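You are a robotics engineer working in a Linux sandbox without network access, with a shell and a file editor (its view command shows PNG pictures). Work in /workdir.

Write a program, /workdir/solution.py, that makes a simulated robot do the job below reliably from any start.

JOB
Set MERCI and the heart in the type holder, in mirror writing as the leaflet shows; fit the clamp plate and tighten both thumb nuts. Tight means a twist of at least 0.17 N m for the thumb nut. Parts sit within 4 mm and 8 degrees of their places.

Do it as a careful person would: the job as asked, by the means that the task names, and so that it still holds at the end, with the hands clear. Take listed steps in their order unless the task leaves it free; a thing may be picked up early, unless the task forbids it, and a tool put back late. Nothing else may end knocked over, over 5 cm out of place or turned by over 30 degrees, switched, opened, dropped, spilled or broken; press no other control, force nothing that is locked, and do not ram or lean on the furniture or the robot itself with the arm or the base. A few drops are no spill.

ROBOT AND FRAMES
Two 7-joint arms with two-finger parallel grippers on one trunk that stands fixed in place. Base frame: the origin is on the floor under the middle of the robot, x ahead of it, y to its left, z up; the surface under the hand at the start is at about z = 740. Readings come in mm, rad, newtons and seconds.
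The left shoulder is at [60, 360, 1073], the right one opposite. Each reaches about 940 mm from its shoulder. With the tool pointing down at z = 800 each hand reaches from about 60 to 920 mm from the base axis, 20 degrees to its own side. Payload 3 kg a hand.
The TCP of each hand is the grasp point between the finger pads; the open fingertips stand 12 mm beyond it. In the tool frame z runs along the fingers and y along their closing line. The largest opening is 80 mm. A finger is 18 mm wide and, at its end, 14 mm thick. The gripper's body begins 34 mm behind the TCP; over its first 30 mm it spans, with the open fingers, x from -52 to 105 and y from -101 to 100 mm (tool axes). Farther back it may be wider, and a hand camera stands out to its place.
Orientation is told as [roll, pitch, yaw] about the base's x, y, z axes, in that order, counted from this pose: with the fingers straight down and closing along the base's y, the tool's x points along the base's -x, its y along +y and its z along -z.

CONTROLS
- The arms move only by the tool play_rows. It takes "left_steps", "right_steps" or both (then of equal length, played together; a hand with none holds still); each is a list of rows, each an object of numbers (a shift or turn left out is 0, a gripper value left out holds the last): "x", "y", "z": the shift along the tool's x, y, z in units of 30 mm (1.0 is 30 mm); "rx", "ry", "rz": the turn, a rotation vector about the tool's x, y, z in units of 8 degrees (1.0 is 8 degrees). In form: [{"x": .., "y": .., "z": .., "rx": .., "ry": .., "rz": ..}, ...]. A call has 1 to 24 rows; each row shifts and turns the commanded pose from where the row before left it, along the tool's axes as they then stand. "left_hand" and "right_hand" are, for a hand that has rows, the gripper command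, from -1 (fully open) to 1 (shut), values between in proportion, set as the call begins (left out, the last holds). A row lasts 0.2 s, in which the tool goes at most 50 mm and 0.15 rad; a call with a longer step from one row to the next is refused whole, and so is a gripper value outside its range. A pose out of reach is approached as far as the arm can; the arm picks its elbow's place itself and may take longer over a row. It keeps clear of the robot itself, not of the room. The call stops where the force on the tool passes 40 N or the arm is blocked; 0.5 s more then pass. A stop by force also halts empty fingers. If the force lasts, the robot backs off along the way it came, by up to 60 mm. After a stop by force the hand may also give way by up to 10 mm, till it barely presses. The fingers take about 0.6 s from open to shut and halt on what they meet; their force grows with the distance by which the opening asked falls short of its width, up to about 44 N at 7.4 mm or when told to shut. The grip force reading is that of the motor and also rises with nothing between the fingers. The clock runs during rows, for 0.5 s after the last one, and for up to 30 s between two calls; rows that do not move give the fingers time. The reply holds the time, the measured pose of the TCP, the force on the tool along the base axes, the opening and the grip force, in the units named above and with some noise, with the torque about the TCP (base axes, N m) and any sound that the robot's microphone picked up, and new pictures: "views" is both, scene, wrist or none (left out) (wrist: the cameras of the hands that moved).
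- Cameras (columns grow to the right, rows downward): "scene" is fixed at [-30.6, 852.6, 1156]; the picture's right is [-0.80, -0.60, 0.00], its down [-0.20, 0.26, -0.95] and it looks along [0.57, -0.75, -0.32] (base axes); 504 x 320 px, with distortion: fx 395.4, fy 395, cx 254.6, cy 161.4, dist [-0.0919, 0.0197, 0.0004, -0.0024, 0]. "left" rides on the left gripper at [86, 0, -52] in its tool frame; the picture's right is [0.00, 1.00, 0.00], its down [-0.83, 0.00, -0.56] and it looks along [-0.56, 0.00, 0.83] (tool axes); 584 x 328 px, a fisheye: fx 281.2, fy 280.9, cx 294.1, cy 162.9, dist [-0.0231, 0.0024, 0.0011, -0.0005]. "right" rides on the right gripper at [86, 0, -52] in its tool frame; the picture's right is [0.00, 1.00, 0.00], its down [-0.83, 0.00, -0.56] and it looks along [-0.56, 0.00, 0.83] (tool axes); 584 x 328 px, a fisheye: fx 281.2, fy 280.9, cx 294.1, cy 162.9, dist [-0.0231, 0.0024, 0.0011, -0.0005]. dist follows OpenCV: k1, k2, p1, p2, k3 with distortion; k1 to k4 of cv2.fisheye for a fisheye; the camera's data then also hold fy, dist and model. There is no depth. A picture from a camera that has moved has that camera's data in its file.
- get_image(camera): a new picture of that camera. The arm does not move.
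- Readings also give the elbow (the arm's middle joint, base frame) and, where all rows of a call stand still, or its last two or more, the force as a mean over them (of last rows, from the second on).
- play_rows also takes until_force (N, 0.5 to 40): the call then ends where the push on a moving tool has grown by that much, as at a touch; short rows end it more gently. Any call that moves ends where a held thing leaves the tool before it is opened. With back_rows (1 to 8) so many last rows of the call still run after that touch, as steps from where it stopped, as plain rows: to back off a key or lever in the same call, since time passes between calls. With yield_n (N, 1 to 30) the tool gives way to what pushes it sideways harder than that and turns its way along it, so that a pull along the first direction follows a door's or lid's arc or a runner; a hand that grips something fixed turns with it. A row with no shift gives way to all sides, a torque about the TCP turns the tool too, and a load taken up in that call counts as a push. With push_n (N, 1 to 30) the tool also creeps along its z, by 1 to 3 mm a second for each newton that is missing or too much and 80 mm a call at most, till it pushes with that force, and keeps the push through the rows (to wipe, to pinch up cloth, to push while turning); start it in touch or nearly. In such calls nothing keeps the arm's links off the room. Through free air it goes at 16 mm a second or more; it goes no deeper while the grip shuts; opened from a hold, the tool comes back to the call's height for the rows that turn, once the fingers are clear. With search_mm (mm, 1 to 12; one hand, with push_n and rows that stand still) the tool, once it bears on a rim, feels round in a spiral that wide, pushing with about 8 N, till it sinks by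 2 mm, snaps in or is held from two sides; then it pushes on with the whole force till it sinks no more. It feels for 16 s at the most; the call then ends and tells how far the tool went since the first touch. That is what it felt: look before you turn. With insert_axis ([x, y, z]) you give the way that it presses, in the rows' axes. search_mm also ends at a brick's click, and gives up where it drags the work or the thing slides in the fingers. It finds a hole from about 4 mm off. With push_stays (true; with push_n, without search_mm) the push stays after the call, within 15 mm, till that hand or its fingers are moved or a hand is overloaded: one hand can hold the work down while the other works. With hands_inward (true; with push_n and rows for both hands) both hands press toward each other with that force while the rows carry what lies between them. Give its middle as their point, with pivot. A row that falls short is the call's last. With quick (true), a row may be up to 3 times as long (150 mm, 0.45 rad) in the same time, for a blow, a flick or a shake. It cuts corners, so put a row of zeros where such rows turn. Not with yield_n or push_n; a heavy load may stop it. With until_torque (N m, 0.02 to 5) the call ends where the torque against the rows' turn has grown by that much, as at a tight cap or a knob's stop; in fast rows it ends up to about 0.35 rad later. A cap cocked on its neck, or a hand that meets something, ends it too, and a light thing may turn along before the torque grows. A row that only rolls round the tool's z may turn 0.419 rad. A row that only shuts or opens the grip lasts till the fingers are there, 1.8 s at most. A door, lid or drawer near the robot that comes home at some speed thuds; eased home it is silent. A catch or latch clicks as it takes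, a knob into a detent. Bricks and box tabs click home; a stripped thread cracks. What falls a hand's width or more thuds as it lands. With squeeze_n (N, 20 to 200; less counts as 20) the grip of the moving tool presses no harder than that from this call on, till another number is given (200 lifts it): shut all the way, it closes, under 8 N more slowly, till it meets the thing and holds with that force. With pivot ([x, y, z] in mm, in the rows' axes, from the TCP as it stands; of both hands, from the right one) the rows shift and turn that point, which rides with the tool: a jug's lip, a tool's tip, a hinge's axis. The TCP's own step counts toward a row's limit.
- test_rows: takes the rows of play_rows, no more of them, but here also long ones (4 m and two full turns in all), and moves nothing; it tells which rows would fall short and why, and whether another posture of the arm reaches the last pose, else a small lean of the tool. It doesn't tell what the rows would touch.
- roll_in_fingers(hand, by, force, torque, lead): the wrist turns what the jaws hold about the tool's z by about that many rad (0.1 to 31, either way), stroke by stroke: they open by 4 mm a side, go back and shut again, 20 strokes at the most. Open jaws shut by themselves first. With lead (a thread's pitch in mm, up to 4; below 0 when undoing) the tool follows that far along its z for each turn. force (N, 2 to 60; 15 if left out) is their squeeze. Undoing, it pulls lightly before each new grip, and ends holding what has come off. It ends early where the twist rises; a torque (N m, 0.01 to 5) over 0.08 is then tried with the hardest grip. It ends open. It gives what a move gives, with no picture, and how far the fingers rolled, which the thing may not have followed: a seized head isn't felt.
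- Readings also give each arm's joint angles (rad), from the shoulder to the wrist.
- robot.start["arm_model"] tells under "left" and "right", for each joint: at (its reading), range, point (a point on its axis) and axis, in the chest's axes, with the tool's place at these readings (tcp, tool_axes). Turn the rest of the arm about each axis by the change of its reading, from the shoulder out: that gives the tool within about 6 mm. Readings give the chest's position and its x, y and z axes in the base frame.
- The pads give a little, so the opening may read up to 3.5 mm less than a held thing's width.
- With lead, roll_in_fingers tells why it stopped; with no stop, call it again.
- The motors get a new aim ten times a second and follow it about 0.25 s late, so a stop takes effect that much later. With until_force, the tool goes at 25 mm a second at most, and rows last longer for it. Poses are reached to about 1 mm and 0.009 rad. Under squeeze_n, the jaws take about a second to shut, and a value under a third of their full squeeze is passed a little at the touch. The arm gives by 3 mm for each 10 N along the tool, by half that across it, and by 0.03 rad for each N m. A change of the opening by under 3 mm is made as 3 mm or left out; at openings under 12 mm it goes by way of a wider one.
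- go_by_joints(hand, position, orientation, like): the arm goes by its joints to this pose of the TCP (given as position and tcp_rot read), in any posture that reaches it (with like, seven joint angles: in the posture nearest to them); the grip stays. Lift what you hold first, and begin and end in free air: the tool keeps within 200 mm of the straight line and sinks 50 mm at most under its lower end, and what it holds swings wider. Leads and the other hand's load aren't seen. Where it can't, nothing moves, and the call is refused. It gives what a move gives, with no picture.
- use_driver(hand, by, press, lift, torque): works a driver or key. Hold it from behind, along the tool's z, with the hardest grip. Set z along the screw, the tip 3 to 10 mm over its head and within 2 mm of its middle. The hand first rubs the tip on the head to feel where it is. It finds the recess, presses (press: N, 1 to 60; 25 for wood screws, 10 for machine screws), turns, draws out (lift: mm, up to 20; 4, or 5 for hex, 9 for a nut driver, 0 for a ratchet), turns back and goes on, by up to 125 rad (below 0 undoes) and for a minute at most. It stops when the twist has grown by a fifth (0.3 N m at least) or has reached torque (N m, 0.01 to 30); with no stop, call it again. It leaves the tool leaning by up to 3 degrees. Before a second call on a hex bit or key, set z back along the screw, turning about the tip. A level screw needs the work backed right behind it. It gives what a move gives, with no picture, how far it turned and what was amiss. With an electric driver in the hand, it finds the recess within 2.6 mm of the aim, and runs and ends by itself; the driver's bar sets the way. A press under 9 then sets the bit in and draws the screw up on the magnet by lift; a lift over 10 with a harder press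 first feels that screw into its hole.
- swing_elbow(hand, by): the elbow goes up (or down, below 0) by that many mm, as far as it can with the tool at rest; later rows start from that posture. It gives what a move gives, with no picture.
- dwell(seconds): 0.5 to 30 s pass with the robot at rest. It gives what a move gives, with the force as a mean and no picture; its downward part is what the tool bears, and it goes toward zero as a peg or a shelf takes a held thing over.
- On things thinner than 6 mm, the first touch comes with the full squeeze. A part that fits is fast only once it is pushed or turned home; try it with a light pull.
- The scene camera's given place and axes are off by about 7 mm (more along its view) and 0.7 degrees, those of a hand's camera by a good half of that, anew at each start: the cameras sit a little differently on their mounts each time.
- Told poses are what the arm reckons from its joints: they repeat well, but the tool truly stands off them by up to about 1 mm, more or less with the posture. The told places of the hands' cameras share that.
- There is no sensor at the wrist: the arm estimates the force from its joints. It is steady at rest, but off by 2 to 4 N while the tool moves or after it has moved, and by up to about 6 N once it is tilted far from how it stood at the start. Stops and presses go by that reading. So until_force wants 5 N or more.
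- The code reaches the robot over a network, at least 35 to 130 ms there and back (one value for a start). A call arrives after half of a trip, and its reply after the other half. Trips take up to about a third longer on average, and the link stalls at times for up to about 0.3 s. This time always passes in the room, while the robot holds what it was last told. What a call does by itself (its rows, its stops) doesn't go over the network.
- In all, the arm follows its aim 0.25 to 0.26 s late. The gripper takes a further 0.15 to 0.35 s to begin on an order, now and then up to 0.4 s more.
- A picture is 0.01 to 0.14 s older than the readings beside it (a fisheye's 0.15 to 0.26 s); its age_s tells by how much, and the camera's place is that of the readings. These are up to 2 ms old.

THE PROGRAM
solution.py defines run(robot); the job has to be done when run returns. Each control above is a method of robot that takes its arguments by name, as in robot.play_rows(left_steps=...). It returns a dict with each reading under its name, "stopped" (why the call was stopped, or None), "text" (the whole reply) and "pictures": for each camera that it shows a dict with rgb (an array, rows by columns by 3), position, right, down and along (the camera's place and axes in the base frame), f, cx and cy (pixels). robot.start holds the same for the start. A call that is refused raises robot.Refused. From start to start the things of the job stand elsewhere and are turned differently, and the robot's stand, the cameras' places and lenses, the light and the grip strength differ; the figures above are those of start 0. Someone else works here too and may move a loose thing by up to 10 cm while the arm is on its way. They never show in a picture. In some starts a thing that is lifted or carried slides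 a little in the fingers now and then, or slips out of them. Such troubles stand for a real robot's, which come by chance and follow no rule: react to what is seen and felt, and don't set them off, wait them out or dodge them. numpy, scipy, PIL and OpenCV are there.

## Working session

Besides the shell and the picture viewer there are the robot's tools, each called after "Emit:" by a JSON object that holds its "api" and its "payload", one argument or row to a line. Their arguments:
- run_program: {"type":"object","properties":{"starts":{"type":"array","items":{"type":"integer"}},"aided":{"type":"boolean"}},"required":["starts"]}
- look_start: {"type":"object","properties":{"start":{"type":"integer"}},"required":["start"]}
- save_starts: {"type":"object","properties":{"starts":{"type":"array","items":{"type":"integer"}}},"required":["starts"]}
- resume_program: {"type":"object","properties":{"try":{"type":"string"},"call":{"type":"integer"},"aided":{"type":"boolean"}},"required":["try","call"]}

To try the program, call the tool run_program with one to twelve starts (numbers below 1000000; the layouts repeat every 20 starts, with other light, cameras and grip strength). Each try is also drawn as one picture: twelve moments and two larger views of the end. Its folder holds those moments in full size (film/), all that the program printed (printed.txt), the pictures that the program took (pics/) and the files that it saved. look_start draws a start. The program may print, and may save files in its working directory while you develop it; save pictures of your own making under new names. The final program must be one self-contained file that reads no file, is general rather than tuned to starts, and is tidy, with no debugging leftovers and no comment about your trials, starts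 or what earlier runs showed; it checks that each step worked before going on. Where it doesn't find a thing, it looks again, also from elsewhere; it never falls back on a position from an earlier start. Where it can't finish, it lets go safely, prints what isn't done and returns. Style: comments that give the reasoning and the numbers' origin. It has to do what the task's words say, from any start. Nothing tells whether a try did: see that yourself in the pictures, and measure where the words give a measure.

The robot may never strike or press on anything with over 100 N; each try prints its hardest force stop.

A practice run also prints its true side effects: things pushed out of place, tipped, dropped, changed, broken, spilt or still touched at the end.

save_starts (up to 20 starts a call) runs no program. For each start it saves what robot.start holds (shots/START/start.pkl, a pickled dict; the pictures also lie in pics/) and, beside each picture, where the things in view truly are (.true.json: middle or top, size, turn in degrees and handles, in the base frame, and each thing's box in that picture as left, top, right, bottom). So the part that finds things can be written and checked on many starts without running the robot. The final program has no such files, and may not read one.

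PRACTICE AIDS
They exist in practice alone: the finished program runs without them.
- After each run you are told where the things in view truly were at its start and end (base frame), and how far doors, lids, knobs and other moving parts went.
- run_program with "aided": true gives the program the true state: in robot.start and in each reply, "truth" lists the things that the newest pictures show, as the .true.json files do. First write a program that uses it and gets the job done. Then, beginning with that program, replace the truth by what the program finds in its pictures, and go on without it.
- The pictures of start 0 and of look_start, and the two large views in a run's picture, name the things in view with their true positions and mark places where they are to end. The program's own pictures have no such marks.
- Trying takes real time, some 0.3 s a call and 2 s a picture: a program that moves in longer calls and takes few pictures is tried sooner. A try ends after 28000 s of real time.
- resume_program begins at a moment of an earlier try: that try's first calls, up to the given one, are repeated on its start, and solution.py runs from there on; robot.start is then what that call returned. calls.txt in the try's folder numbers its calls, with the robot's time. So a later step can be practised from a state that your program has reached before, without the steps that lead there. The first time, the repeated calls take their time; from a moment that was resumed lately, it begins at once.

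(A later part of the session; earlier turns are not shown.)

```bash
cd /workdir && cat src/40_arm.py
```

```text
# ----------------------------------------------------------------------------- the arms

# The hand in tool axes, from its description and from its outline in the other hand's camera.
FINGERTIP = 12.0
HAND_BODY = [
    Box((-24, 24), (-102, 102), (-155, -34)),
    Box((-52, -30), (-16, 16), (-80, -44)),                                     # housing opposite the camera
    Box((-13, 13), (-14, 14), (-13, 13), frame((92, 0, -64), pitch=-34)),       # camera
    Box((26, 80), (-6, 6), (-98, -66)),                                         # its stalk
]
HAND_POINTS = np.vstack([box.surface(12) for box in HAND_BODY])
# The left hand's waiting place, which the right one mirrors: well above the leaflets, which are 265 mm high.
PARKED = (340, 670, 1120, 20, 0, 0)


def finger_boxes(gap):
    """Both fingers at an opening: 14.5 mm thick at the tip, spreading to 27 mm at the root."""
    boxes = []
    for half_width, inner, outer, z in ((9, 0, 14.5, (-8, FINGERTIP)), (10, 8, 20, (-16, -8)), (11, 8, 27, (-34, -16))):
        for side in (-1, 1):
            boxes.append(Box((-half_width, half_width), sorted(side * (gap / 2 + np.array([inner, outer]))), z))
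    return boxes


def hand_points(gap, load=()):
    """Points on the hand, its fingers and the boxes (in tool axes) that it carries."""
    return np.vstack([HAND_POINTS] + [box.surface(4.5) for box in finger_boxes(gap)]
                     + [box.surface(8) for box in load])


def between(a, b, shift, turn):
    """Waypoints from just after a up to b, at most shift mm and turn degrees apart."""
    count = max(1, int(np.ceil(max(np.linalg.norm(b[:3] - a[:3]) / shift, np.linalg.norm(b[3:] - a[3:]) / turn))))
    return [a + (b - a) * i / count for i in range(1, count + 1)]


def along_path(start, path, shift, turn):
    ways = []
    for a, b in zip([start] + list(path), path):
        ways += between(a, b, shift, turn)
    return ways


def rows_through(start, ways):
    """play_rows steps (units of 30 mm and 8 degrees, in tool axes) that lead through waypoints."""
    rows, last = [], tool_frame(start)
    for way in ways:
        pose = tool_frame(way)
        step = inverse(last) @ pose
        turn = Rotation.from_matrix(step[:3, :3]).as_rotvec(degrees=True)
        rows.append(dict(zip(("x", "y", "z", "rx", "ry", "rz"), np.r_[step[:3, 3] / 30, turn / 8].tolist())))
        last = pose
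    return rows


def raised(way, by):
    return way + [0, 0, by, 0, 0, 0]


def turned(way, by):
    return way + [0, 0, 0, by, 0, 0]


def lifted(way, points, extra=0.0):
    """A waypoint raised till the hand's points pass over all but the leaflets: a stamp in the holder is 41 mm high."""
    return raised(way, max(0, TABLE + 48 + extra - apply(tool_frame(way), points)[:, 2].min()))


class Arm:
    """One arm: its readings, its motions and its camera."""

    # Link lengths from arm_model: shoulder to elbow, elbow to wrist, wrist to the hand's axis, and on to the TCP.
    UPPER, FOREARM, CRANK, HAND = 326.6, 392.8, 88.0, 207.0
    FOREARM_BEND = np.arctan2(82.5, 384)
    MAX_ROWS = 24

    def __init__(self, robot, side):
        self.robot, self.side, self.reply = robot, side, robot.start
        self.sign = 1 if side == "left" else -1
        model = robot.start["arm_model"][side]
        self.shoulder = np.array(robot.start["chest position"]) + model["point"][0]
        self.twist_range = np.degrees(model["range"][6])
        self.aim = waypoint(self.pose)
        self.opening = 80.0
        self.load = []
        self.eye = Eye(self.pose, robot.start["pictures"][side])
        self.calibrated = False
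        self.parked_joints = None

    def reading(self, name):
        return np.array(self.reply[f"{self.side}_{name}"])

    @property
    def pose(self):
        roll, pitch, yaw = np.degrees(self.reading("tcp_rot"))
        return tool_frame(np.r_[self.reading("position"), yaw, pitch, roll])

    @property
    def where(self):
        return waypoint(self.pose, self.aim[3])

    @property
    def gap(self):
        return float(self.reading("finger_gap"))

    @property
    def points(self):
        return hand_points(self.gap, self.load)

    def mirrored(self, way):
        """This arm's counterpart of a waypoint of the left arm."""
        return np.array(way, float) * (1, self.sign, 1, self.sign, 1, self.sign)

    # -- what the arm can reach

    def posture(self, way):
        """Elbow, wrist, wrist bend and last joint's angle with the elbow up, which the arm prefers."""
        pose = tool_frame(way)
        axis = pose[:3, 2]
        head = pose[:3, 3] - self.HAND * axis
        back = (self.shoulder - head) * [1, 1, 0]
        for _ in range(4):
            back = unit(back - (back @ axis) * axis)
            wrist = head + self.CRANK * back
            span = np.linalg.norm(wrist - self.shoulder)
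            out = (wrist - self.shoulder) / span
            over = unit(UP - out[2] * out)
            angle = np.arccos(np.clip((span ** 2 + self.FOREARM ** 2 - self.UPPER ** 2)
                                      / (2 * span * self.FOREARM), -1, 1))
            forearm = np.cos(angle + self.FOREARM_BEND) * out - np.sin(angle + self.FOREARM_BEND) * over
            # The small second term keeps the wrist's hinge defined where hand and forearm line up.
            hinge = np.cross(forearm, axis)
            plane = np.cross(over, out)
            hinge = unit(hinge * np.sign(hinge @ plane) + 0.1 * plane)
            back = np.cross(hinge, axis)
        elbow = wrist - self.FOREARM * (np.cos(angle) * out - np.sin(angle) * over)
        bend = np.degrees(np.arctan2(-forearm @ back, forearm @ axis))
        twist = -np.degrees(np.arctan2(np.cross(back, pose[:3, 0]) @ axis, back @ pose[:3, 0]))
        rough = way[3] - self.bearing(way)
        return elbow, wrist, bend, self.sign * (rough + wrap(twist - rough))

    def bearing(self, way):
        return np.degrees(np.arctan2(way[1] - self.shoulder[1], way[0] - self.shoulder[0]))

    def strain(self, way):
        """0 for an easy pose, over 1 where the elbow would have to swing far out, infinite out of reach."""
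        _, wrist, bend, twist = self.posture(way)
        span = np.linalg.norm(wrist - self.shoulder)
        spare = min(twist - self.twist_range[0], self.twist_range[1] - twist)
        # The elbow is straight at a span of 719 mm and folded to its stop at 213 mm.
        if not 140 < span < 705 or spare < -15 or bend < -30:
            return np.inf
        # Far across the body the shoulder joints come to their stops, and the wrist meets the other arm
        # from 230 mm off its shoulder on.
        across = np.linalg.norm(wrist - self.shoulder * (1, -1, 1))
        return np.maximum(0, [(span - 660) / 60, (290 - span) / 70, (20 - spare) / 20, (15 - bend) / 20,
                              (-55 - self.sign * self.bearing(way)) / 12, (260 - across) / 30]).sum()

    def ways_for(self, pose):
        """The waypoints, a whole turn apart, that give a tool pose; the easiest first."""
        way = waypoint(pose)
        ways = [turned(way, by) for by in (-360, 0, 360)]
        ways = [(self.strain(w), i, w) for i, w in enumerate(ways) if abs(w[3] - self.bearing(w)) < 260]
        return [w for strain, _, w in sorted(ways) if strain < np.inf]

    def clearance(self, ways, obstacles, points, give_up=0.0):
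        """Least distance of the hand's points, the wrist and the forearm from the obstacles."""
        least = np.inf
        for way in ways:
            pose = tool_frame(way)
            elbow, wrist, _, _ = self.posture(way)
            hand = apply(pose, points)
            # The links are about 50 mm in radius; 10 mm more allow for another place of the elbow.
            links = np.vstack([apply(pose, [(0, 0, -z) for z in (160, 207, 245)]), np.linspace(wrist, elbow, 6)])
            for box in obstacles:
                least = min(least, box.distance(links).min() - 60)
                if box.distance(way[:3]) < 200:
                    least = min(least, box.distance(hand).min())
            if least < give_up:
                break
        return least

    def reaches(self, path):
        """Ask the robot whether it can follow a path from here, clear of itself."""
        rows = rows_through(self.aim, along_path(self.aim, path, 400, 60))
        if len(rows) > self.MAX_ROWS:
            return False
        try:
            return "fall short" not in self.robot.test_rows(**{f"{self.side}_steps": rows})["text"]
        except self.robot.Refused:
            return False

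    def route(self, start, goal, obstacles, points):
        """Free paths to a goal, the shortest first: up, across and down, by way of one more point if need be."""
        if self.clearance([goal], obstacles, points) < 0:
            return
        options = []
        for extra in (0, 70, 160, 290):
            a, b = lifted(start, points, extra), lifted(goal, points, extra)
            options.append([a, b])
            for dx, dy in itertools.product((0, -70, 70, -150, 150), (0, -120, 120)):
                via = (a + b) / 2 + [dx, dy, 0, 0, 0, 0]
                options.append([a, via, b])
                options.append([a, np.r_[via[:3], a[3:]], np.r_[via[:3], b[3:]], b])

        def length(path):
            ways = np.array([start] + path + [goal])
            return np.linalg.norm(np.diff(ways[:, :3], axis=0), axis=1).sum() + 30 * len(path)

        allowed = max(1.0, self.strain(start), self.strain(goal)) + 0.8
        # The start itself may be a little too near to something that has been seen since.
        least = min(0, self.clearance([start], obstacles, points))
        for path in sorted(options, key=length):
            ways = along_path(path[0], path[1:], 30, 12)
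            if max(map(self.strain, ways)) <= allowed and self.clearance(ways, obstacles, points, least) >= least:
                yield [w for w, before in zip(path, [start] + path) if np.abs(w - before).max() > 0.01] + [goal]

    def path_to(self, goal, obstacles, then=()):
        """A free path from here that the robot agrees to follow, along with some further waypoints."""
        paths = self.route(self.aim, goal, obstacles, self.points)
        return next((path for path in itertools.islice(paths, 6) if self.reaches(path + list(then))), None)

    # -- motions

    def call(self, control, **arguments):
        try:
            self.reply = getattr(self.robot, control)(**arguments)
        except self.robot.Refused as refusal:
            raise Trouble(f"the robot refused a call ({refusal})")
        return self.reply["stopped"]

    def play(self, rows, **options):
        return self.call("play_rows", **{f"{self.side}_steps": rows}, **options)

    def spread(self, opening, **options):
        """Move the fingers and wait for them."""
        if opening != self.opening:
            self.opening = opening
            self.play([{}], **{f"{self.side}_hand": 1 - opening / 40}, **options)

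    def move(self, path, shift=40.0, look=False):
        """Follow waypoints through free air; with look, end at rest and return the camera's view."""
        ways = along_path(self.aim, path, shift, min(8.0, shift / 2))
        # A picture is up to 0.26 s old and the arm 0.25 s late: one more row lets both catch up.
        ways += ways[-1:] * look
        for first in range(0, len(ways), self.MAX_ROWS):
            part = ways[first:first + self.MAX_ROWS]
            views = "wrist" if look and first + self.MAX_ROWS >= len(ways) else "none"
            # After fast rows the arm may still lag by some mm; then it gets one more.
            for part in (part, part[-1:]):
                stopped = self.play(rows_through(self.aim, part), views=views)
                self.aim = part[-1]
                miss = self.where - self.aim
                if stopped or np.linalg.norm(miss[:3]) < 3:
                    break
            if stopped or np.linalg.norm(miss[:3]) > 6 or np.abs(miss[3:]).max() > 3:
                log("miss", stopped, miss, self.aim, self.reading("joint angles") * 57.3)
                self.aim = self.where
                if stopped:
                    raise Trouble(f"the {self.side} arm was {stopped}")
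                raise Stalled(f"the {self.side} arm did not get where it was sent")
        # The robot does not tell its commanded pose. Poses scatter evenly about it, so a running
        # mean of the misses keeps the two from drifting apart after stops.
        self.aim = self.aim + 0.25 * miss
        return View(self.eye, self.pose, self.gap, self.reply["pictures"][self.side]) if look else None

    def follow(self, path, look=False):
        view = self.move(path, 25.0 if self.load else 45.0, look)
        # An elbow that had to swing out stays there, in the way of the other arm, unless it is brought back.
        if self.strain(self.aim) < 0.3 and self.reading("elbow")[2] < self.posture(self.aim)[0][2] - 40:
            log("swing", self.side, self.aim, self.reading("elbow"), self.posture(self.aim)[0])
            self.call("swing_elbow", hand=self.side, by=300)
        return view

    def go(self, goal, obstacles, look=False):
        """Go to a waypoint; if there is no way from here, or the arm stalls, by way of its waiting place."""
        with suppress(Stalled):
            if path := self.path_to(goal, obstacles):
                return self.follow(path, look)
        self.park(obstacles)
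        if path := self.path_to(goal, obstacles):
            return self.follow(path, look)
        raise Trouble(f"the {self.side} arm has no free way")

    def park(self, obstacles):
        """Go to the side and into the usual posture, since the joints can wind toward their stops."""
        goal = self.mirrored(PARKED)
        # Where it can't get there, it rises as far as it can, and is then free to go by its joints.
        for path in (self.path_to(goal, obstacles), None):
            with suppress(Stalled):
                self.follow(path or [np.r_[self.aim[:2], goal[2], self.aim[3:]]])
                break
        if self.parked_joints is None:
            self.parked_joints = self.reading("joint angles")
        if np.abs(self.aim - goal).max() > 5 or np.abs(self.reading("joint angles") - self.parked_joints).max() > 0.5:
            log("unwind", self.side, self.aim, self.reading("joint angles") * 10)
            self.call("go_by_joints", hand=self.side, position=goal[:3].tolist(),
                      orientation=np.radians(goal[:2:-1]).tolist(), like=self.parked_joints.tolist())
            self.aim = waypoint(self.pose)

    def press(self, goal, shift=2.0, force=6.0):
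        """Creep toward a goal till something resists, and tell how far short of it the tool is.

        The force estimate wanders by up to 4 N; short rows keep the overshoot of a stop to a few N.
        """
        ways = between(self.aim, goal, shift, 3.0)
        for first in range(0, len(ways), self.MAX_ROWS):
            part = ways[first:first + self.MAX_ROWS]
            if self.play(rows_through(self.aim, part), until_force=force):
                self.aim = self.where
                break
            self.aim = part[-1]
        return float(np.linalg.norm(self.where[:3] - goal[:3]))

    def rise(self, extra=0.0, look=False):
        """Go straight up, clear of the things on the table."""
        return self.move([lifted(self.aim, self.points, extra)], 15.0, look)

    def viewpoint(self, target, distance, yaw, pitch):
        """The tool pose at which the camera looks straight at a target from a distance."""
        pose = tool_frame([0, 0, 0, yaw, pitch, 0])
        pose[:3, 3] = target - apply(pose @ self.eye.mount, (0, 0, distance))
        return pose
```

```bash
cd /workdir && cat src/10_geometry.py src/25_fit.py; cat dev/sub.py; cat dev/brief.sh; ls runs | tail -30
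```

```text
"""Set MERCI and the heart in the type holder, fit the clamp plate and tighten both thumb nuts.

The hand cameras survey the table from above and then look at each thing from near, where its known shape
is fitted to the pictures. Every part is looked at again before it is gripped, in the fingers and in its
seat. After any trouble the table is surveyed anew, and the work goes on from what is found there.
"""
import copy
import itertools
from collections import Counter
from contextlib import suppress
from functools import cache, cached_property, lru_cache, partial

import cv2
import numpy as np
from scipy.optimize import least_squares
from scipy.spatial.transform import Rotation

# Lengths are in mm and angles in degrees, unless a name or a comment says otherwise.
TABLE = 740.0
UP = np.array([0.0, 0.0, 1.0])


class Trouble(Exception):
    """A step did not work out; the caller may look again and retry."""


class Stalled(Trouble):
    """An arm has come to a joint's stop or too near the robot itself, without touching anything."""


class OutOfSight(Trouble):
    """No hand's camera can get near a place."""


# A fit may also break down on a picture that shows nothing of what was expected.
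FAULTS = (Trouble, ValueError, cv2.error)


# ----------------------------------------------------------------------------- frames and boxes

def frame(position=(0, 0, 0), yaw=0.0, pitch=0.0, roll=0.0):
    """4 x 4 pose: turned about x, then y, then z, then shifted."""
    pose = np.eye(4)
    pose[:3, :3] = Rotation.from_euler("xyz", [roll, pitch, yaw], degrees=True).as_matrix()
    pose[:3, 3] = position
    return pose


def nudge(step):
    """The small motion given by a shift and a rotation vector (rad)."""
    pose = np.eye(4)
    pose[:3, :3] = cv2.Rodrigues(np.array(step[3:6], float))[0]
    pose[:3, 3] = step[:3]
    return pose


def inverse(pose):
    back = np.eye(4)
    back[:3, :3] = pose[:3, :3].T
    back[:3, 3] = -pose[:3, 3] @ pose[:3, :3]
    return back


def apply(pose, points):
    return np.asarray(points, float) @ pose[:3, :3].T + pose[:3, 3]


def unit(v):
    return v / (np.linalg.norm(v, axis=-1, keepdims=True) + 1e-12)


def wrap(angle, period=360.0):
    return (angle + period / 2) % period - period / 2


def tilt_of(pose):
    return np.degrees(np.arccos(np.clip(pose[2, 2], -1, 1)))


def turn_between(a, b):
    return np.degrees(np.arccos(np.clip((np.sum(a[:3, :3] * b[:3, :3]) - 1) / 2, -1, 1)))


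def apart(a, b):
    """Distance over the table between two poses."""
    return np.hypot(*(a[:2, 3] - b[:2, 3]))


FINGERS_DOWN = np.diag([-1.0, 1.0, -1.0, 1.0])


def tool_frame(way):
    """Pose of a waypoint (x, y, z, yaw, pitch, roll). A positive pitch lifts the camera's side."""
    return frame(way[:3], *way[3:]) @ FINGERS_DOWN


def waypoint(pose, near_yaw=0.0):
    """The reverse of tool_frame. The yaw counts on past half a turn, as the wrist joint does."""
    roll, pitch, yaw = Rotation.from_matrix((pose @ FINGERS_DOWN)[:3, :3]).as_euler("xyz", degrees=True)
    return np.r_[pose[:3, 3], near_yaw + wrap(yaw - near_yaw), pitch, roll]


class Box:
    """A box given by its extents along the axes of a pose."""

    def __init__(self, x, y, z, pose=None):
        self.low, self.high = np.array([x, y, z], float).T
        self.pose = np.eye(4) if pose is None else pose
        self.half = (self.high - self.low) / 2
        self.centre = apply(self.pose, (self.high + self.low) / 2)

    def at(self, pose, grown=0.0):
        return type(self)(*np.c_[self.low - grown, self.high + grown], pose @ self.pose)

    def corners(self):
        return apply(self.pose, list(itertools.product(*np.c_[self.low, self.high])))

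    def surface(self, spacing):
        ticks = [np.linspace(a, b, int(np.ceil((b - a) / spacing)) + 1) for a, b in zip(self.low, self.high)]
        points = np.stack(np.meshgrid(*ticks), -1).reshape(-1, 3)
        return apply(self.pose, points[((points == self.low) | (points == self.high)).any(1)])

    def distance(self, points):
        """Signed distance of points from the box, negative inside."""
        out = np.abs((points - self.centre) @ self.pose[:3, :3]) - self.half
        return np.linalg.norm(np.maximum(out, 0), axis=-1) + np.minimum(out.max(-1), 0)

    def hides(self, eye, points):
        """Whether the box stands between the eye and each point."""
        start = (eye - self.centre) @ self.pose[:3, :3]
        along = (points - eye) @ self.pose[:3, :3] + 1e-9
        a, b = (-self.half - start) / along, (self.half - start) / along
        enter, leave = np.minimum(a, b).max(-1), np.maximum(a, b).min(-1)
        return (enter < leave) & (leave > 0) & (enter < 1)


def distance_from(boxes, points):
    return np.min([box.distance(points) for box in boxes] + [np.full(np.shape(points)[:-1], np.inf)], 0)


# ----------------------------------------------------------------------------- fitting shapes to pictures

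def rectangle(half_x, half_y, z):
    """Corners, anticlockwise from above."""
    return [(x * half_x, y * half_y, z) for x, y in ((-1, -1), (1, -1), (1, 1), (-1, 1), (-1, -1))]


def circle(radius, z, x=0.0):
    angles = np.linspace(0, 2 * np.pi, 17)
    return np.c_[x + radius * np.cos(angles), radius * np.sin(angles), np.full(17, z)]


class Shape:
    """A rigid thing: the boxes that it fills and the lines on it that show as edges.

    With dark, the thing is black and lies to the left of each line as the camera sees it. Its outline is
    that of the hulls: convex bodies given by their corners, the boxes unless told otherwise.
    """

    def __init__(self, boxes, lines=(), spacing=3.0, dark=False, hulls=None):
        self.boxes, self.dark = boxes, dark
        self.hulls = np.array(hulls or [box.corners() for box in boxes])
        points, tangents = [], []
        for line in lines:
            line = np.array(line, float)
            for a, b in zip(line, line[1:]):
                count = max(1, round(np.linalg.norm(b - a) / spacing))
                points += [a + (b - a) * (i + 0.5) / count for i in range(count)]
                tangents += [unit(b - a)] * count
        self.points, self.tangents = np.array(points), np.array(tangents)

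    @cached_property
    def middle(self):
        return (self.hulls.min((0, 1)) + self.hulls.max((0, 1))) / 2

    def at(self, pose, grown=0.0):
        return [box.at(pose, grown) for box in self.boxes]

    def moved(self, pose):
        """Its boxes and edges in another frame."""
        other = copy.copy(self)
        other.boxes = self.at(pose)
        other.points, other.tangents = apply(pose, self.points), self.tangents @ pose[:3, :3].T
        return other


class Edges:
    """The edges found in one view near those of a shape, and how they would move with it and with the camera."""

    def __init__(self, shape, pose, view, reach, hiding=(), on_hand=False):
        world = apply(pose, shape.points)
        seen = view.eye.shows(view.project(world)) if on_hand else view.sees(world, hiding)
        if shape.dark:
            # Between two black faces no edge shows, so the thing must not lie behind the edge either.
            for box in shape.at(pose, -0.2):
                seen &= ~box.hides(view.origin, 2 * world - view.origin)
        self.count = int(seen.sum())
        to_camera = inverse(view.camera) @ pose
        local, turn = shape.points[seen], to_camera[:3, :3]
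        points = apply(to_camera, local)
        pixels = view.eye.pixels(points)
        slopes = (view.eye.pixels(points[:, None] + 0.01 * np.eye(3)) - pixels[:, None]) / 0.01
        along = unit(np.einsum("nk,nkd->nd", shape.tangents[seen] @ turn.T, slopes))
        right = np.c_[-along[:, 1], along[:, 0]]
        pull = np.einsum("nkd,nd->nk", slopes, right)
        self.by_pose = np.c_[pull @ turn, np.cross(local, pull @ turn)]
        self.by_mount = -np.c_[pull, np.cross(points, pull)]
        self.offsets, self.weights = np.zeros(self.count), np.zeros(self.count)
        if self.count:
            self.search(view, pixels, along, right, reach, shape.dark)

    def search(self, view, pixels, along, right, reach, dark):
        steps = np.arange(-reach - 1.5, reach + 1.6, 0.5)
        across = pixels[:, None] + steps[:, None] * right[:, None]
        tones = np.mean([sample(view.tones, across + side * along[:, None]) for side in (-1, 0, 1)], 0)
        change = tones[:, 4:] - tones[:, :-4]
        strength = np.maximum(change[..., 0], 0) if dark else np.linalg.norm(change, axis=-1)
        before, middle, after = strength[:, :-2], strength[:, 1:-1], strength[:, 2:]
        steps = steps[3:-3]
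        crests = middle * (middle > before) * (middle >= after)
        # Of two edges the nearer one wins, unless the other is far stronger.
        rows, best = np.arange(self.count), np.argmax(np.sqrt(crests) * (1 - 0.5 * (steps / reach) ** 2), 1)
        before, middle, after = before[rows, best], middle[rows, best], after[rows, best]
        self.offsets = steps[best] + 0.25 * np.clip((after - before) / (2 * middle - before - after + 1e-9), -1, 1)
        self.weights = ramp(crests[rows, best], 0.03, 0.15)

    def robust(self, scale):
        return self.weights / (1 + (self.offsets / scale) ** 2) ** 2


def solve(terms, deviation, leeway):
    """One Gauss-Newton step for (rows, edges, scale) terms, drawn to a prior of the given leeway."""
    normal, side = np.diag(1 / leeway ** 2), -deviation / leeway ** 2
    for rows, edges, scale in terms:
        # Neighbouring edge points err together, so each counts as if it were a whole pixel off.
        weighted = rows.T * edges.robust(scale)
        normal, side = normal + weighted @ rows, side + weighted @ edges.offsets
    return np.linalg.solve(normal, side)


def step_between(a, b):
    step = inverse(a) @ b
    return np.r_[step[:3, 3], Rotation.from_matrix(step[:3, :3]).as_rotvec()]


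# How far a pose may move along and about its own axes (mm, rad).
ON_LEVEL = np.array([20, 20, 1e-3, 1e-5, 1e-5, 0.3])
ANYHOW = np.array([10, 10, 10, 0.3, 0.3, 0.3])


def agreement(found):
    """The share of a shape's edge points at which an edge shows."""
    agreeing = sum(np.sum((edges.weights > 0.3) & (np.abs(edges.offsets) < 1.3)) for edges in found)
    return agreeing / max(20, sum(edges.count for edges in found))


def align(shapes, pose, views, leeway, reaches=(4, 3, 2, 2), others=()):
    """Move some shapes together till their edges lie on those in the views. Also tells what share of them does."""
    first = pose
    for reach in reaches:
        for _ in range(2):
            hiding = list(others) + [box for shape in shapes for box in shape.at(pose, -0.2)]
            found = [Edges(shape, pose, view, reach, hiding) for shape in shapes for view in views]
            pose = pose @ nudge(solve([(e.by_pose, e, 0.6 * reach) for e in found], step_between(first, pose), leeway))
    return pose, agreement(found)


CELL = 3.0


def grid(x, y, z):
    """Points CELL apart over a rectangle; rows run along x."""
    return np.stack(np.broadcast_arrays(np.arange(*x, CELL)[None], np.arange(*y, CELL)[:, None], float(z)), -1)


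def chart(views, points, material):
    """A map of where the views show a material, from 1 (all do) to -1 (none does). Steep views count most."""
    total, weights = 0, 1e-4
    for view in views:
        weight = view.sees(points) * unit(view.origin - points)[..., 2] ** 4
        total, weights = total + weight * (2 * sample(view.looks[material], view.project(points)) - 1), weights + weight
    return (total / weights).astype(np.float32)


def peaks(score, least, spacing):
    """Indices of the local maxima of a map that reach a least value, the highest first."""
    tops = (score == cv2.dilate(score, np.ones((2 * int(spacing / CELL) + 1,) * 2))) & (score > least)
    return sorted(zip(*np.nonzero(tops)), key=lambda index: -score[index])


def match(views, points, pattern, yaws):
    """Places (score, pose) where a flat pattern fits, the best first.

    The pattern lists, for each material, rectangles (x0, x1, y0, y1) that should show it and ones that
    should not. A score of 1 means that all do so.
    """
    charts = {material: chart(views, points, material) for material in pattern}
    radius = max(np.hypot(max(-r[0], r[1]), max(-r[2], r[3])) for both in pattern.values() for rs in both for r in rs)
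    radius -= radius % CELL
    around = grid((-radius, radius + 1), (-radius, radius + 1), 0)
    best, best_yaw = np.full(points.shape[:2], -1.0), np.zeros(points.shape[:2])
    for yaw in yaws:
        x, y, _ = np.moveaxis(apply(frame(yaw=-yaw), around), -1, 0)
        score = 0
        for material, both in pattern.items():
            masks = [np.any([(x >= r[0]) & (x < r[1]) & (y >= r[2]) & (y < r[3]) for r in rs], 0) for rs in both]
            kernel = np.float32((masks[0] / masks[0].sum() - masks[1] / masks[1].sum()) / (2 * len(pattern)))
            score = score + cv2.filter2D(charts[material], -1, kernel, borderType=cv2.BORDER_CONSTANT)
        best_yaw[score > best] = yaw
        best = np.maximum(best, score)
    return [(best[at], frame((*points[at][:2], TABLE), best_yaw[at])) for at in peaks(best, 0.25, 60)]
def sub(f,a,b,n=1):
    f='/workdir/src/'+f; s=open(f).read(); assert a in s,(f,a); open(f,'w').write(s.replace(a,b,n))
def between(f,a,b,new):
    """replace from the start of a up to the start of b"""
    f='/workdir/src/'+f; s=open(f).read(); i=s.index(a); j=s.index(b,i+1) if b else len(s); open(f,'w').write(s[:i]+new+s[j:])
#!/bin/bash
# brief.sh RUN: the troubles of each start
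for f in /workdir/runs/$1*/log.txt; do echo "== $(echo $f | cut -d/ -f4) $(tail -1 $f | cut -c1-70)"; grep -E "PRINT|INJECTED|SOUND|$2" $f | sed 's/; the commanded pose is now the measured one//; s/stopped in row [0-9]* (.* hand): //' | cut -c1-170 | head -${3:-14}; done
038_start67
038_start68
038_start69
038_start70
038_start71
038_start72
039_start67
040_start67
041_start0
042_start73
042_start74
042_start75
042_start76
042_start77
042_start78
042_start79
043_start72
043_start73
043_start75
043_start76
043_start77
043_start78
043_start79
044_start80
044_start81
044_start82
044_start83
044_start84
044_start85
044_start87
```

```bash
cd /workdir && grep -h " plate [0-9N]" runs/03[128]*/log.txt runs/04[23]*/log.txt | awk '{print $4}' | sort -n | tr '\n' ' '; echo; grep -h "last look plate" runs/03[128]*/log.txt runs/04[234]*/log.txt | awk '{print $7}' | sort -n | tr '\n' ' '; echo; dev/brief.sh 044 "last look plate| plate [0-9N]" 12
```

```text
0.00 0.00 0.00 0.00 0.00 0.00 0.00 0.00 0.00 place place place place place place place place place place place place place place place place place place place place place place place place place place place place place place place place place place place place place place place place place place place place place place place place place place place place place place place place place place place place place place place place place place place place place place place place place place place place place place place place place place place place place place place place place place place place place place place place place place place place place place place plate plate plate plate plate plate plate plate plate plate plate plate plate plate plate plate plate plate plate plate plate plate plate plate plate plate plate plate plate plate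 plate plate plate plate plate plate plate plate plate plate plate plate plate plate plate plate plate plate plate plate plate plate plate plate plate plate plate plate plate plate plate plate plate plate plate plate plate plate plate plate plate plate plate plate plate plate plate plate plate plate plate plate plate plate plate plate plate plate plate plate plate plate plate plate plate plate plate plate plate plate plate plate plate plate plate plate plate plate plate plate plate plate plate plate plate plate plate plate plate plate plate plate plate plate plate plate plate plate plate plate plate plate plate plate plate plate plate plate plate 0.04 0.11 0.12 0.19 0.19 0.20 0.20 0.21 0.29 0.33 0.34 0.39 0.42 0.42 0.43 0.45 0.46 0.52 0.53 0.54 0.54 0.54 0.54 0.54 0.55 0.55 0.55 0.56 0.59 0.61 0.63 0.70 0.70 0.71 0.75 0.75 0.76 0.76 0.77 0.78 0.78 0.78 0.78 0.78 0.79 0.79 0.81 0.83 0.84 0.85 0.85 0.85 0.86 0.87 0.87 0.88 0.88 0.88 0.88 0.88 0.89 0.89 0.89 0.89 0.89 0.89 0.89 0.89 0.89 0.90 0.90 0.90 0.90 0.90 0.91 0.91 0.91 0.91 0.92 0.92 0.92 0.92 0.92 0.92 0.92 0.92 0.92 0.92 0.92 0.93 0.93 0.93 0.93 0.94 0.94 0.94 0.95 0.95 0.95 0.95 0.95 0.95 0.95 0.95 0.95 0.95 0.96 0.96 0.96 0.96 0.96 0.96 0.96 0.96 0.96 0.96 0.96 0.96 0.96 0.97 0.97 0.97 0.97 0.97 0.97 0.97 0.97 0.97 0.97 0.98 0.98 0.98 0.99 
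0.00 0.24 0.25 0.34 0.37 0.37 0.38 0.38 0.38 0.42 0.47 0.50 0.51 0.51 0.51 0.53 0.55 0.55 0.55 0.55 0.56 0.56 0.57 0.69 0.71 0.72 0.73 0.75 0.77 0.78 0.79 0.79 0.79 0.80 0.80 0.80 0.80 0.81 0.81 0.81 0.82 0.82 0.82 0.83 0.83 0.83 0.84 0.84 0.85 0.85 0.87 0.87 0.88 0.88 0.88 0.89 0.89 0.89 0.89 0.90 0.90 0.90 0.90 0.90 0.90 0.91 0.91 0.92 0.92 0.92 0.93 0.93 0.95 0.95 0.95 0.95 0.96 0.96 0.96 0.96 0.98 0.98 0.98 0.98 0.98 0.99 0.99 
== 044_start80  805  1384 real time 1311.45 in calls 1029.20 MB 388
  38    59 plate 0.83 [400.0 -197.0 740.0] [398.7 -195.9 756.5] 0.00
 282   546 last look plate True 0.89 0.00 0.00 [4.3 -0.6 -0.0 0.0 0.0 0.0]
 282   546 PRINT Trying to fit the clamp plate: the plate is not where it was.
 315   588 in place plate 0.11 0.00 [1.0 1.3 -0.0 -0.0 0.0 0.5]
 319   603 plate 0.89 [400.0 -197.0 740.0] [399.0 -195.3 756.5] 0.00
 322   607 last look plate True 0.89 0.00 0.00 [0.2 -0.3 -0.0 -0.0 0.0 -0.1]
 327   615 hold plate 0.82 [-0.2 0.0 0.3 -0.0 -0.4 -0.1] 39.30
 330   620 INJECTED DROP plate over [8.0 13.5 2.8]
 331   621 PRINT Trying to fit the clamp plate: injected drop.
 370   678 plate 0.82 [424.0 97.0 754.0] [421.1 88.9 774.7] 47.32
 373   685 last look plate True 0.81 0.00 0.00 [-0.6 0.7 0.0 -0.0 -0.0 0.1]
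 378   692 hold plate 0.79 [-0.6 -0.3 -0.7 0.0 -0.6 0.2] 10.20
== 044_start81  717  1156 real time 1124.60 in calls 869.31 MB 387
  38    56 plate 0.87 [592.0 -257.0 754.0] [594.8 -257.9 756.5] 0.00
 105   199 PRINT Trying to set the stamp M: the M has slid in the fingers.
 108   203 PRINT Trying to set the stamp M: the left arm was the held thing left the tool.
 316   559 last look plate True 0.90 0.00 0.00 [0.1 1.3 -0.0 -0.0 0.0 -0.1]
 321   566 hold plate 0.69 [-1.0 -0.0 0.8 0.0 -0.0 0.0] 39.60
 324   571 INJECTED DROP plate over [6.4 -8.9 7.1]
 325   573 PRINT Trying to fit the clamp plate: injected drop.
 363   629 plate 0.49 [562.0 -62.0 754.0] [572.4 -64.2 764.3] 6.13
 367   634 plate None [562.0 -65.0 740.0] None None
 371   639 plate 0.41 [547.0 -56.0 781.0] [554.4 -51.0 771.8] 43.59
 371   639 PRINT Trying to fit the clamp plate: the clamp plate was not found.
 408   693 plate 0.47 [559.0 -62.0 754.0] [572.3 -64.0 765.2] 6.17
== 044_start82  572   902 real time 948.21 in calls 680.79 MB 387
  38    57 plate 0.91 [601.0 -410.0 740.0] [596.4 -408.6 756.5] 0.00
 193   316 last look plate True 0.87 0.00 0.00 [-0.6 0.0 -0.0 0.0 -0.0 -0.0]
 198   324 hold plate 0.75 [-0.1 0.0 0.5 -0.0 0.2 0.1] 39.10
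 201   329 INJECTED DROP plate over [-5.1 15.6 -1.2]
 202   330 PRINT Trying to fit the clamp plate: injected drop.
 236   372 in place plate 0.14 0.00 [0.9 1.6 0.0 0.0 -0.0 -1.1]
 240   385 plate 0.83 [586.0 -122.0 754.0] [588.5 -123.5 760.3] 12.07
 243   393 last look plate False 0.53 0.00 0.00 [0.4 0.4 -0.0 -0.0 0.0 0.4]
 243   393 PRINT Trying to fit the clamp plate: the plate is not where it was.
 277   438 in place plate 0.10 0.00 [0.6 1.3 0.0 0.0 0.0 -0.2]
 281   450 plate 0.85 [586.0 -122.0 754.0] [588.6 -123.5 759.3] 11.87
 284   457 last look plate False 0.47 0.00 0.00 [-0.9 -0.2 -0.0 -0.0 0.0 0.2]
== 044_start83  592  1009 real time 1005.81 in calls 742.22 MB 391
  38    61 plate 0.80 [442.0 -374.0 754.0] [442.8 -374.3 756.5] 0.00
 209   377 last look plate True 0.96 0.00 0.00 [-0.5 -0.3 -0.0 0.0 -0.0 -0.1]
 214   385 hold plate 0.78 [-0.6 -0.1 0.3 0.0 0.3 0.1] 39.50
 217   391 INJECTED DROP plate over [-3.9 25.6 -2.1]
 218   393 PRINT Trying to fit the clamp plate: injected drop.
 252   435 in place plate 0.17 0.00 [-0.1 -1.2 -0.0 0.0 0.0 1.4]
 256   448 plate 0.89 [457.0 -128.0 754.0] [458.7 -126.5 759.4] 12.98
 259   458 last look plate False 0.37 0.00 0.00 [-0.2 0.4 0.0 0.0 0.0 -0.3]
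 259   458 PRINT Trying to fit the clamp plate: the plate is not where it was.
 293   504 in place plate 0.34 0.00 [-0.5 -1.7 -0.0 0.0 0.0 0.2]
 297   516 plate 0.90 [457.0 -128.0 754.0] [458.6 -126.8 760.0] 12.88
 300   526 last look plate False 0.42 0.00 0.00 [-0.6 1.0 -0.0 0.0 -0.0 -0.3]
== 044_start84  686  1152 real time 1132.01 in calls 831.22 MB 394
  38    61 plate 0.88 [382.0 -218.0 754.0] [384.6 -216.3 753.0] 0.00
 191   361 PRINT Trying to set the stamp I: the I does not sit right.
 249   447 last look plate True 0.79 0.00 0.00 [1.1 1.1 0.0 -0.0 -0.0 0.0]
 254   455 hold plate 0.98 [0.2 -0.1 -2.6 0.0 -0.3 -0.1] 39.70
 257   459 INJECTED DROP plate over [-3.7 -24.4 -6.7]
 258   460 PRINT Trying to fit the clamp plate: injected drop.
 292   504 in place plate 0.39 0.00 [-0.1 -0.7 0.0 -0.0 0.0 -0.1]
 296   517 plate 0.81 [376.0 43.0 740.0] [376.0 41.6 753.0] 37.06
 296   517 PRINT Trying to fit the clamp plate: no hand can take the plate.
 330   566 in place plate 0.41 0.00 [-2.2 -0.6 -0.0 -0.0 0.0 -0.1]
 334   579 plate 0.82 [376.0 40.0 740.0] [376.1 41.7 753.2] 37.17
 334   579 PRINT Trying to fit the clamp plate: no hand can take the plate.
== 044_start85  656  1033 real time 1033.80 in calls 775.95 MB 369
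  38    57 plate 0.96 [700.0 -389.0 754.0] [705.5 -388.6 755.9] 2.53
 234   421 last look plate True 0.71 0.00 0.00 [0.1 -1.5 -0.0 -0.0 0.0 -0.5]
 239   428 hold plate 0.86 [0.0 -0.2 0.3 0.0 0.5 -0.1] 39.50
 242   433 INJECTED DROP plate over [0.2 19.3 -1.9]
 243   434 PRINT Trying to fit the clamp plate: injected drop.
 277   475 in place plate 0.24 0.00 [-0.6 0.6 -0.0 0.0 -0.0 0.2]
 281   487 plate 0.59 [637.0 -161.0 754.0] [637.4 -160.0 760.2] 12.16
 285   493 plate 0.41 [646.0 -161.0 740.0] [636.7 -159.6 761.6] 5.39
 289   498 plate 0.29 [616.0 -164.0 781.0] [626.9 -159.2 778.4] 25.33
 289   498 PRINT Trying to fit the clamp plate: the clamp plate was not found.
 323   542 in place plate 0.26 0.00 [-0.6 0.3 -0.0 0.0 -0.0 0.5]
 327   556 plate 0.56 [637.0 -164.0 754.0] [637.2 -159.9 760.6] 12.55
== 044_start87  804  1508 real time 1344.71 in calls 1041.71 MB 391
  39    64 plate 0.88 [373.0 -305.0 754.0] [372.0 -303.5 756.5] 0.00
 142   310 PRINT Trying to set the stamp M: not all stamps and nuts were found.
 319   615 last look plate True 0.98 0.00 0.00 [-0.6 0.6 -0.0 -0.0 -0.0 -0.1]
 324   622 hold plate 0.94 [-0.1 -0.0 0.5 0.0 -0.5 0.1] 39.60
 327   628 INJECTED DROP plate over [-9.2 -34.5 1.4]
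 328   630 PRINT Trying to fit the clamp plate: injected drop.
 367   682 in place plate 0.23 0.00 [-2.3 -1.3 0.0 -0.0 0.0 1.3]
 373   704 plate 0.87 [226.0 -77.0 740.0] [228.1 -76.1 751.4] 34.19
 373   704 PRINT Trying to fit the clamp plate: no hand can take the plate.
 411   760 in place plate 0.21 0.00 [-2.1 -1.3 0.0 -0.0 0.0 1.2]
 417   782 plate 0.90 [226.0 -77.0 740.0] [228.1 -76.1 751.4] 34.17
 430   810 PRINT Trying to fit the clamp plate: no hand can take the plate.
```

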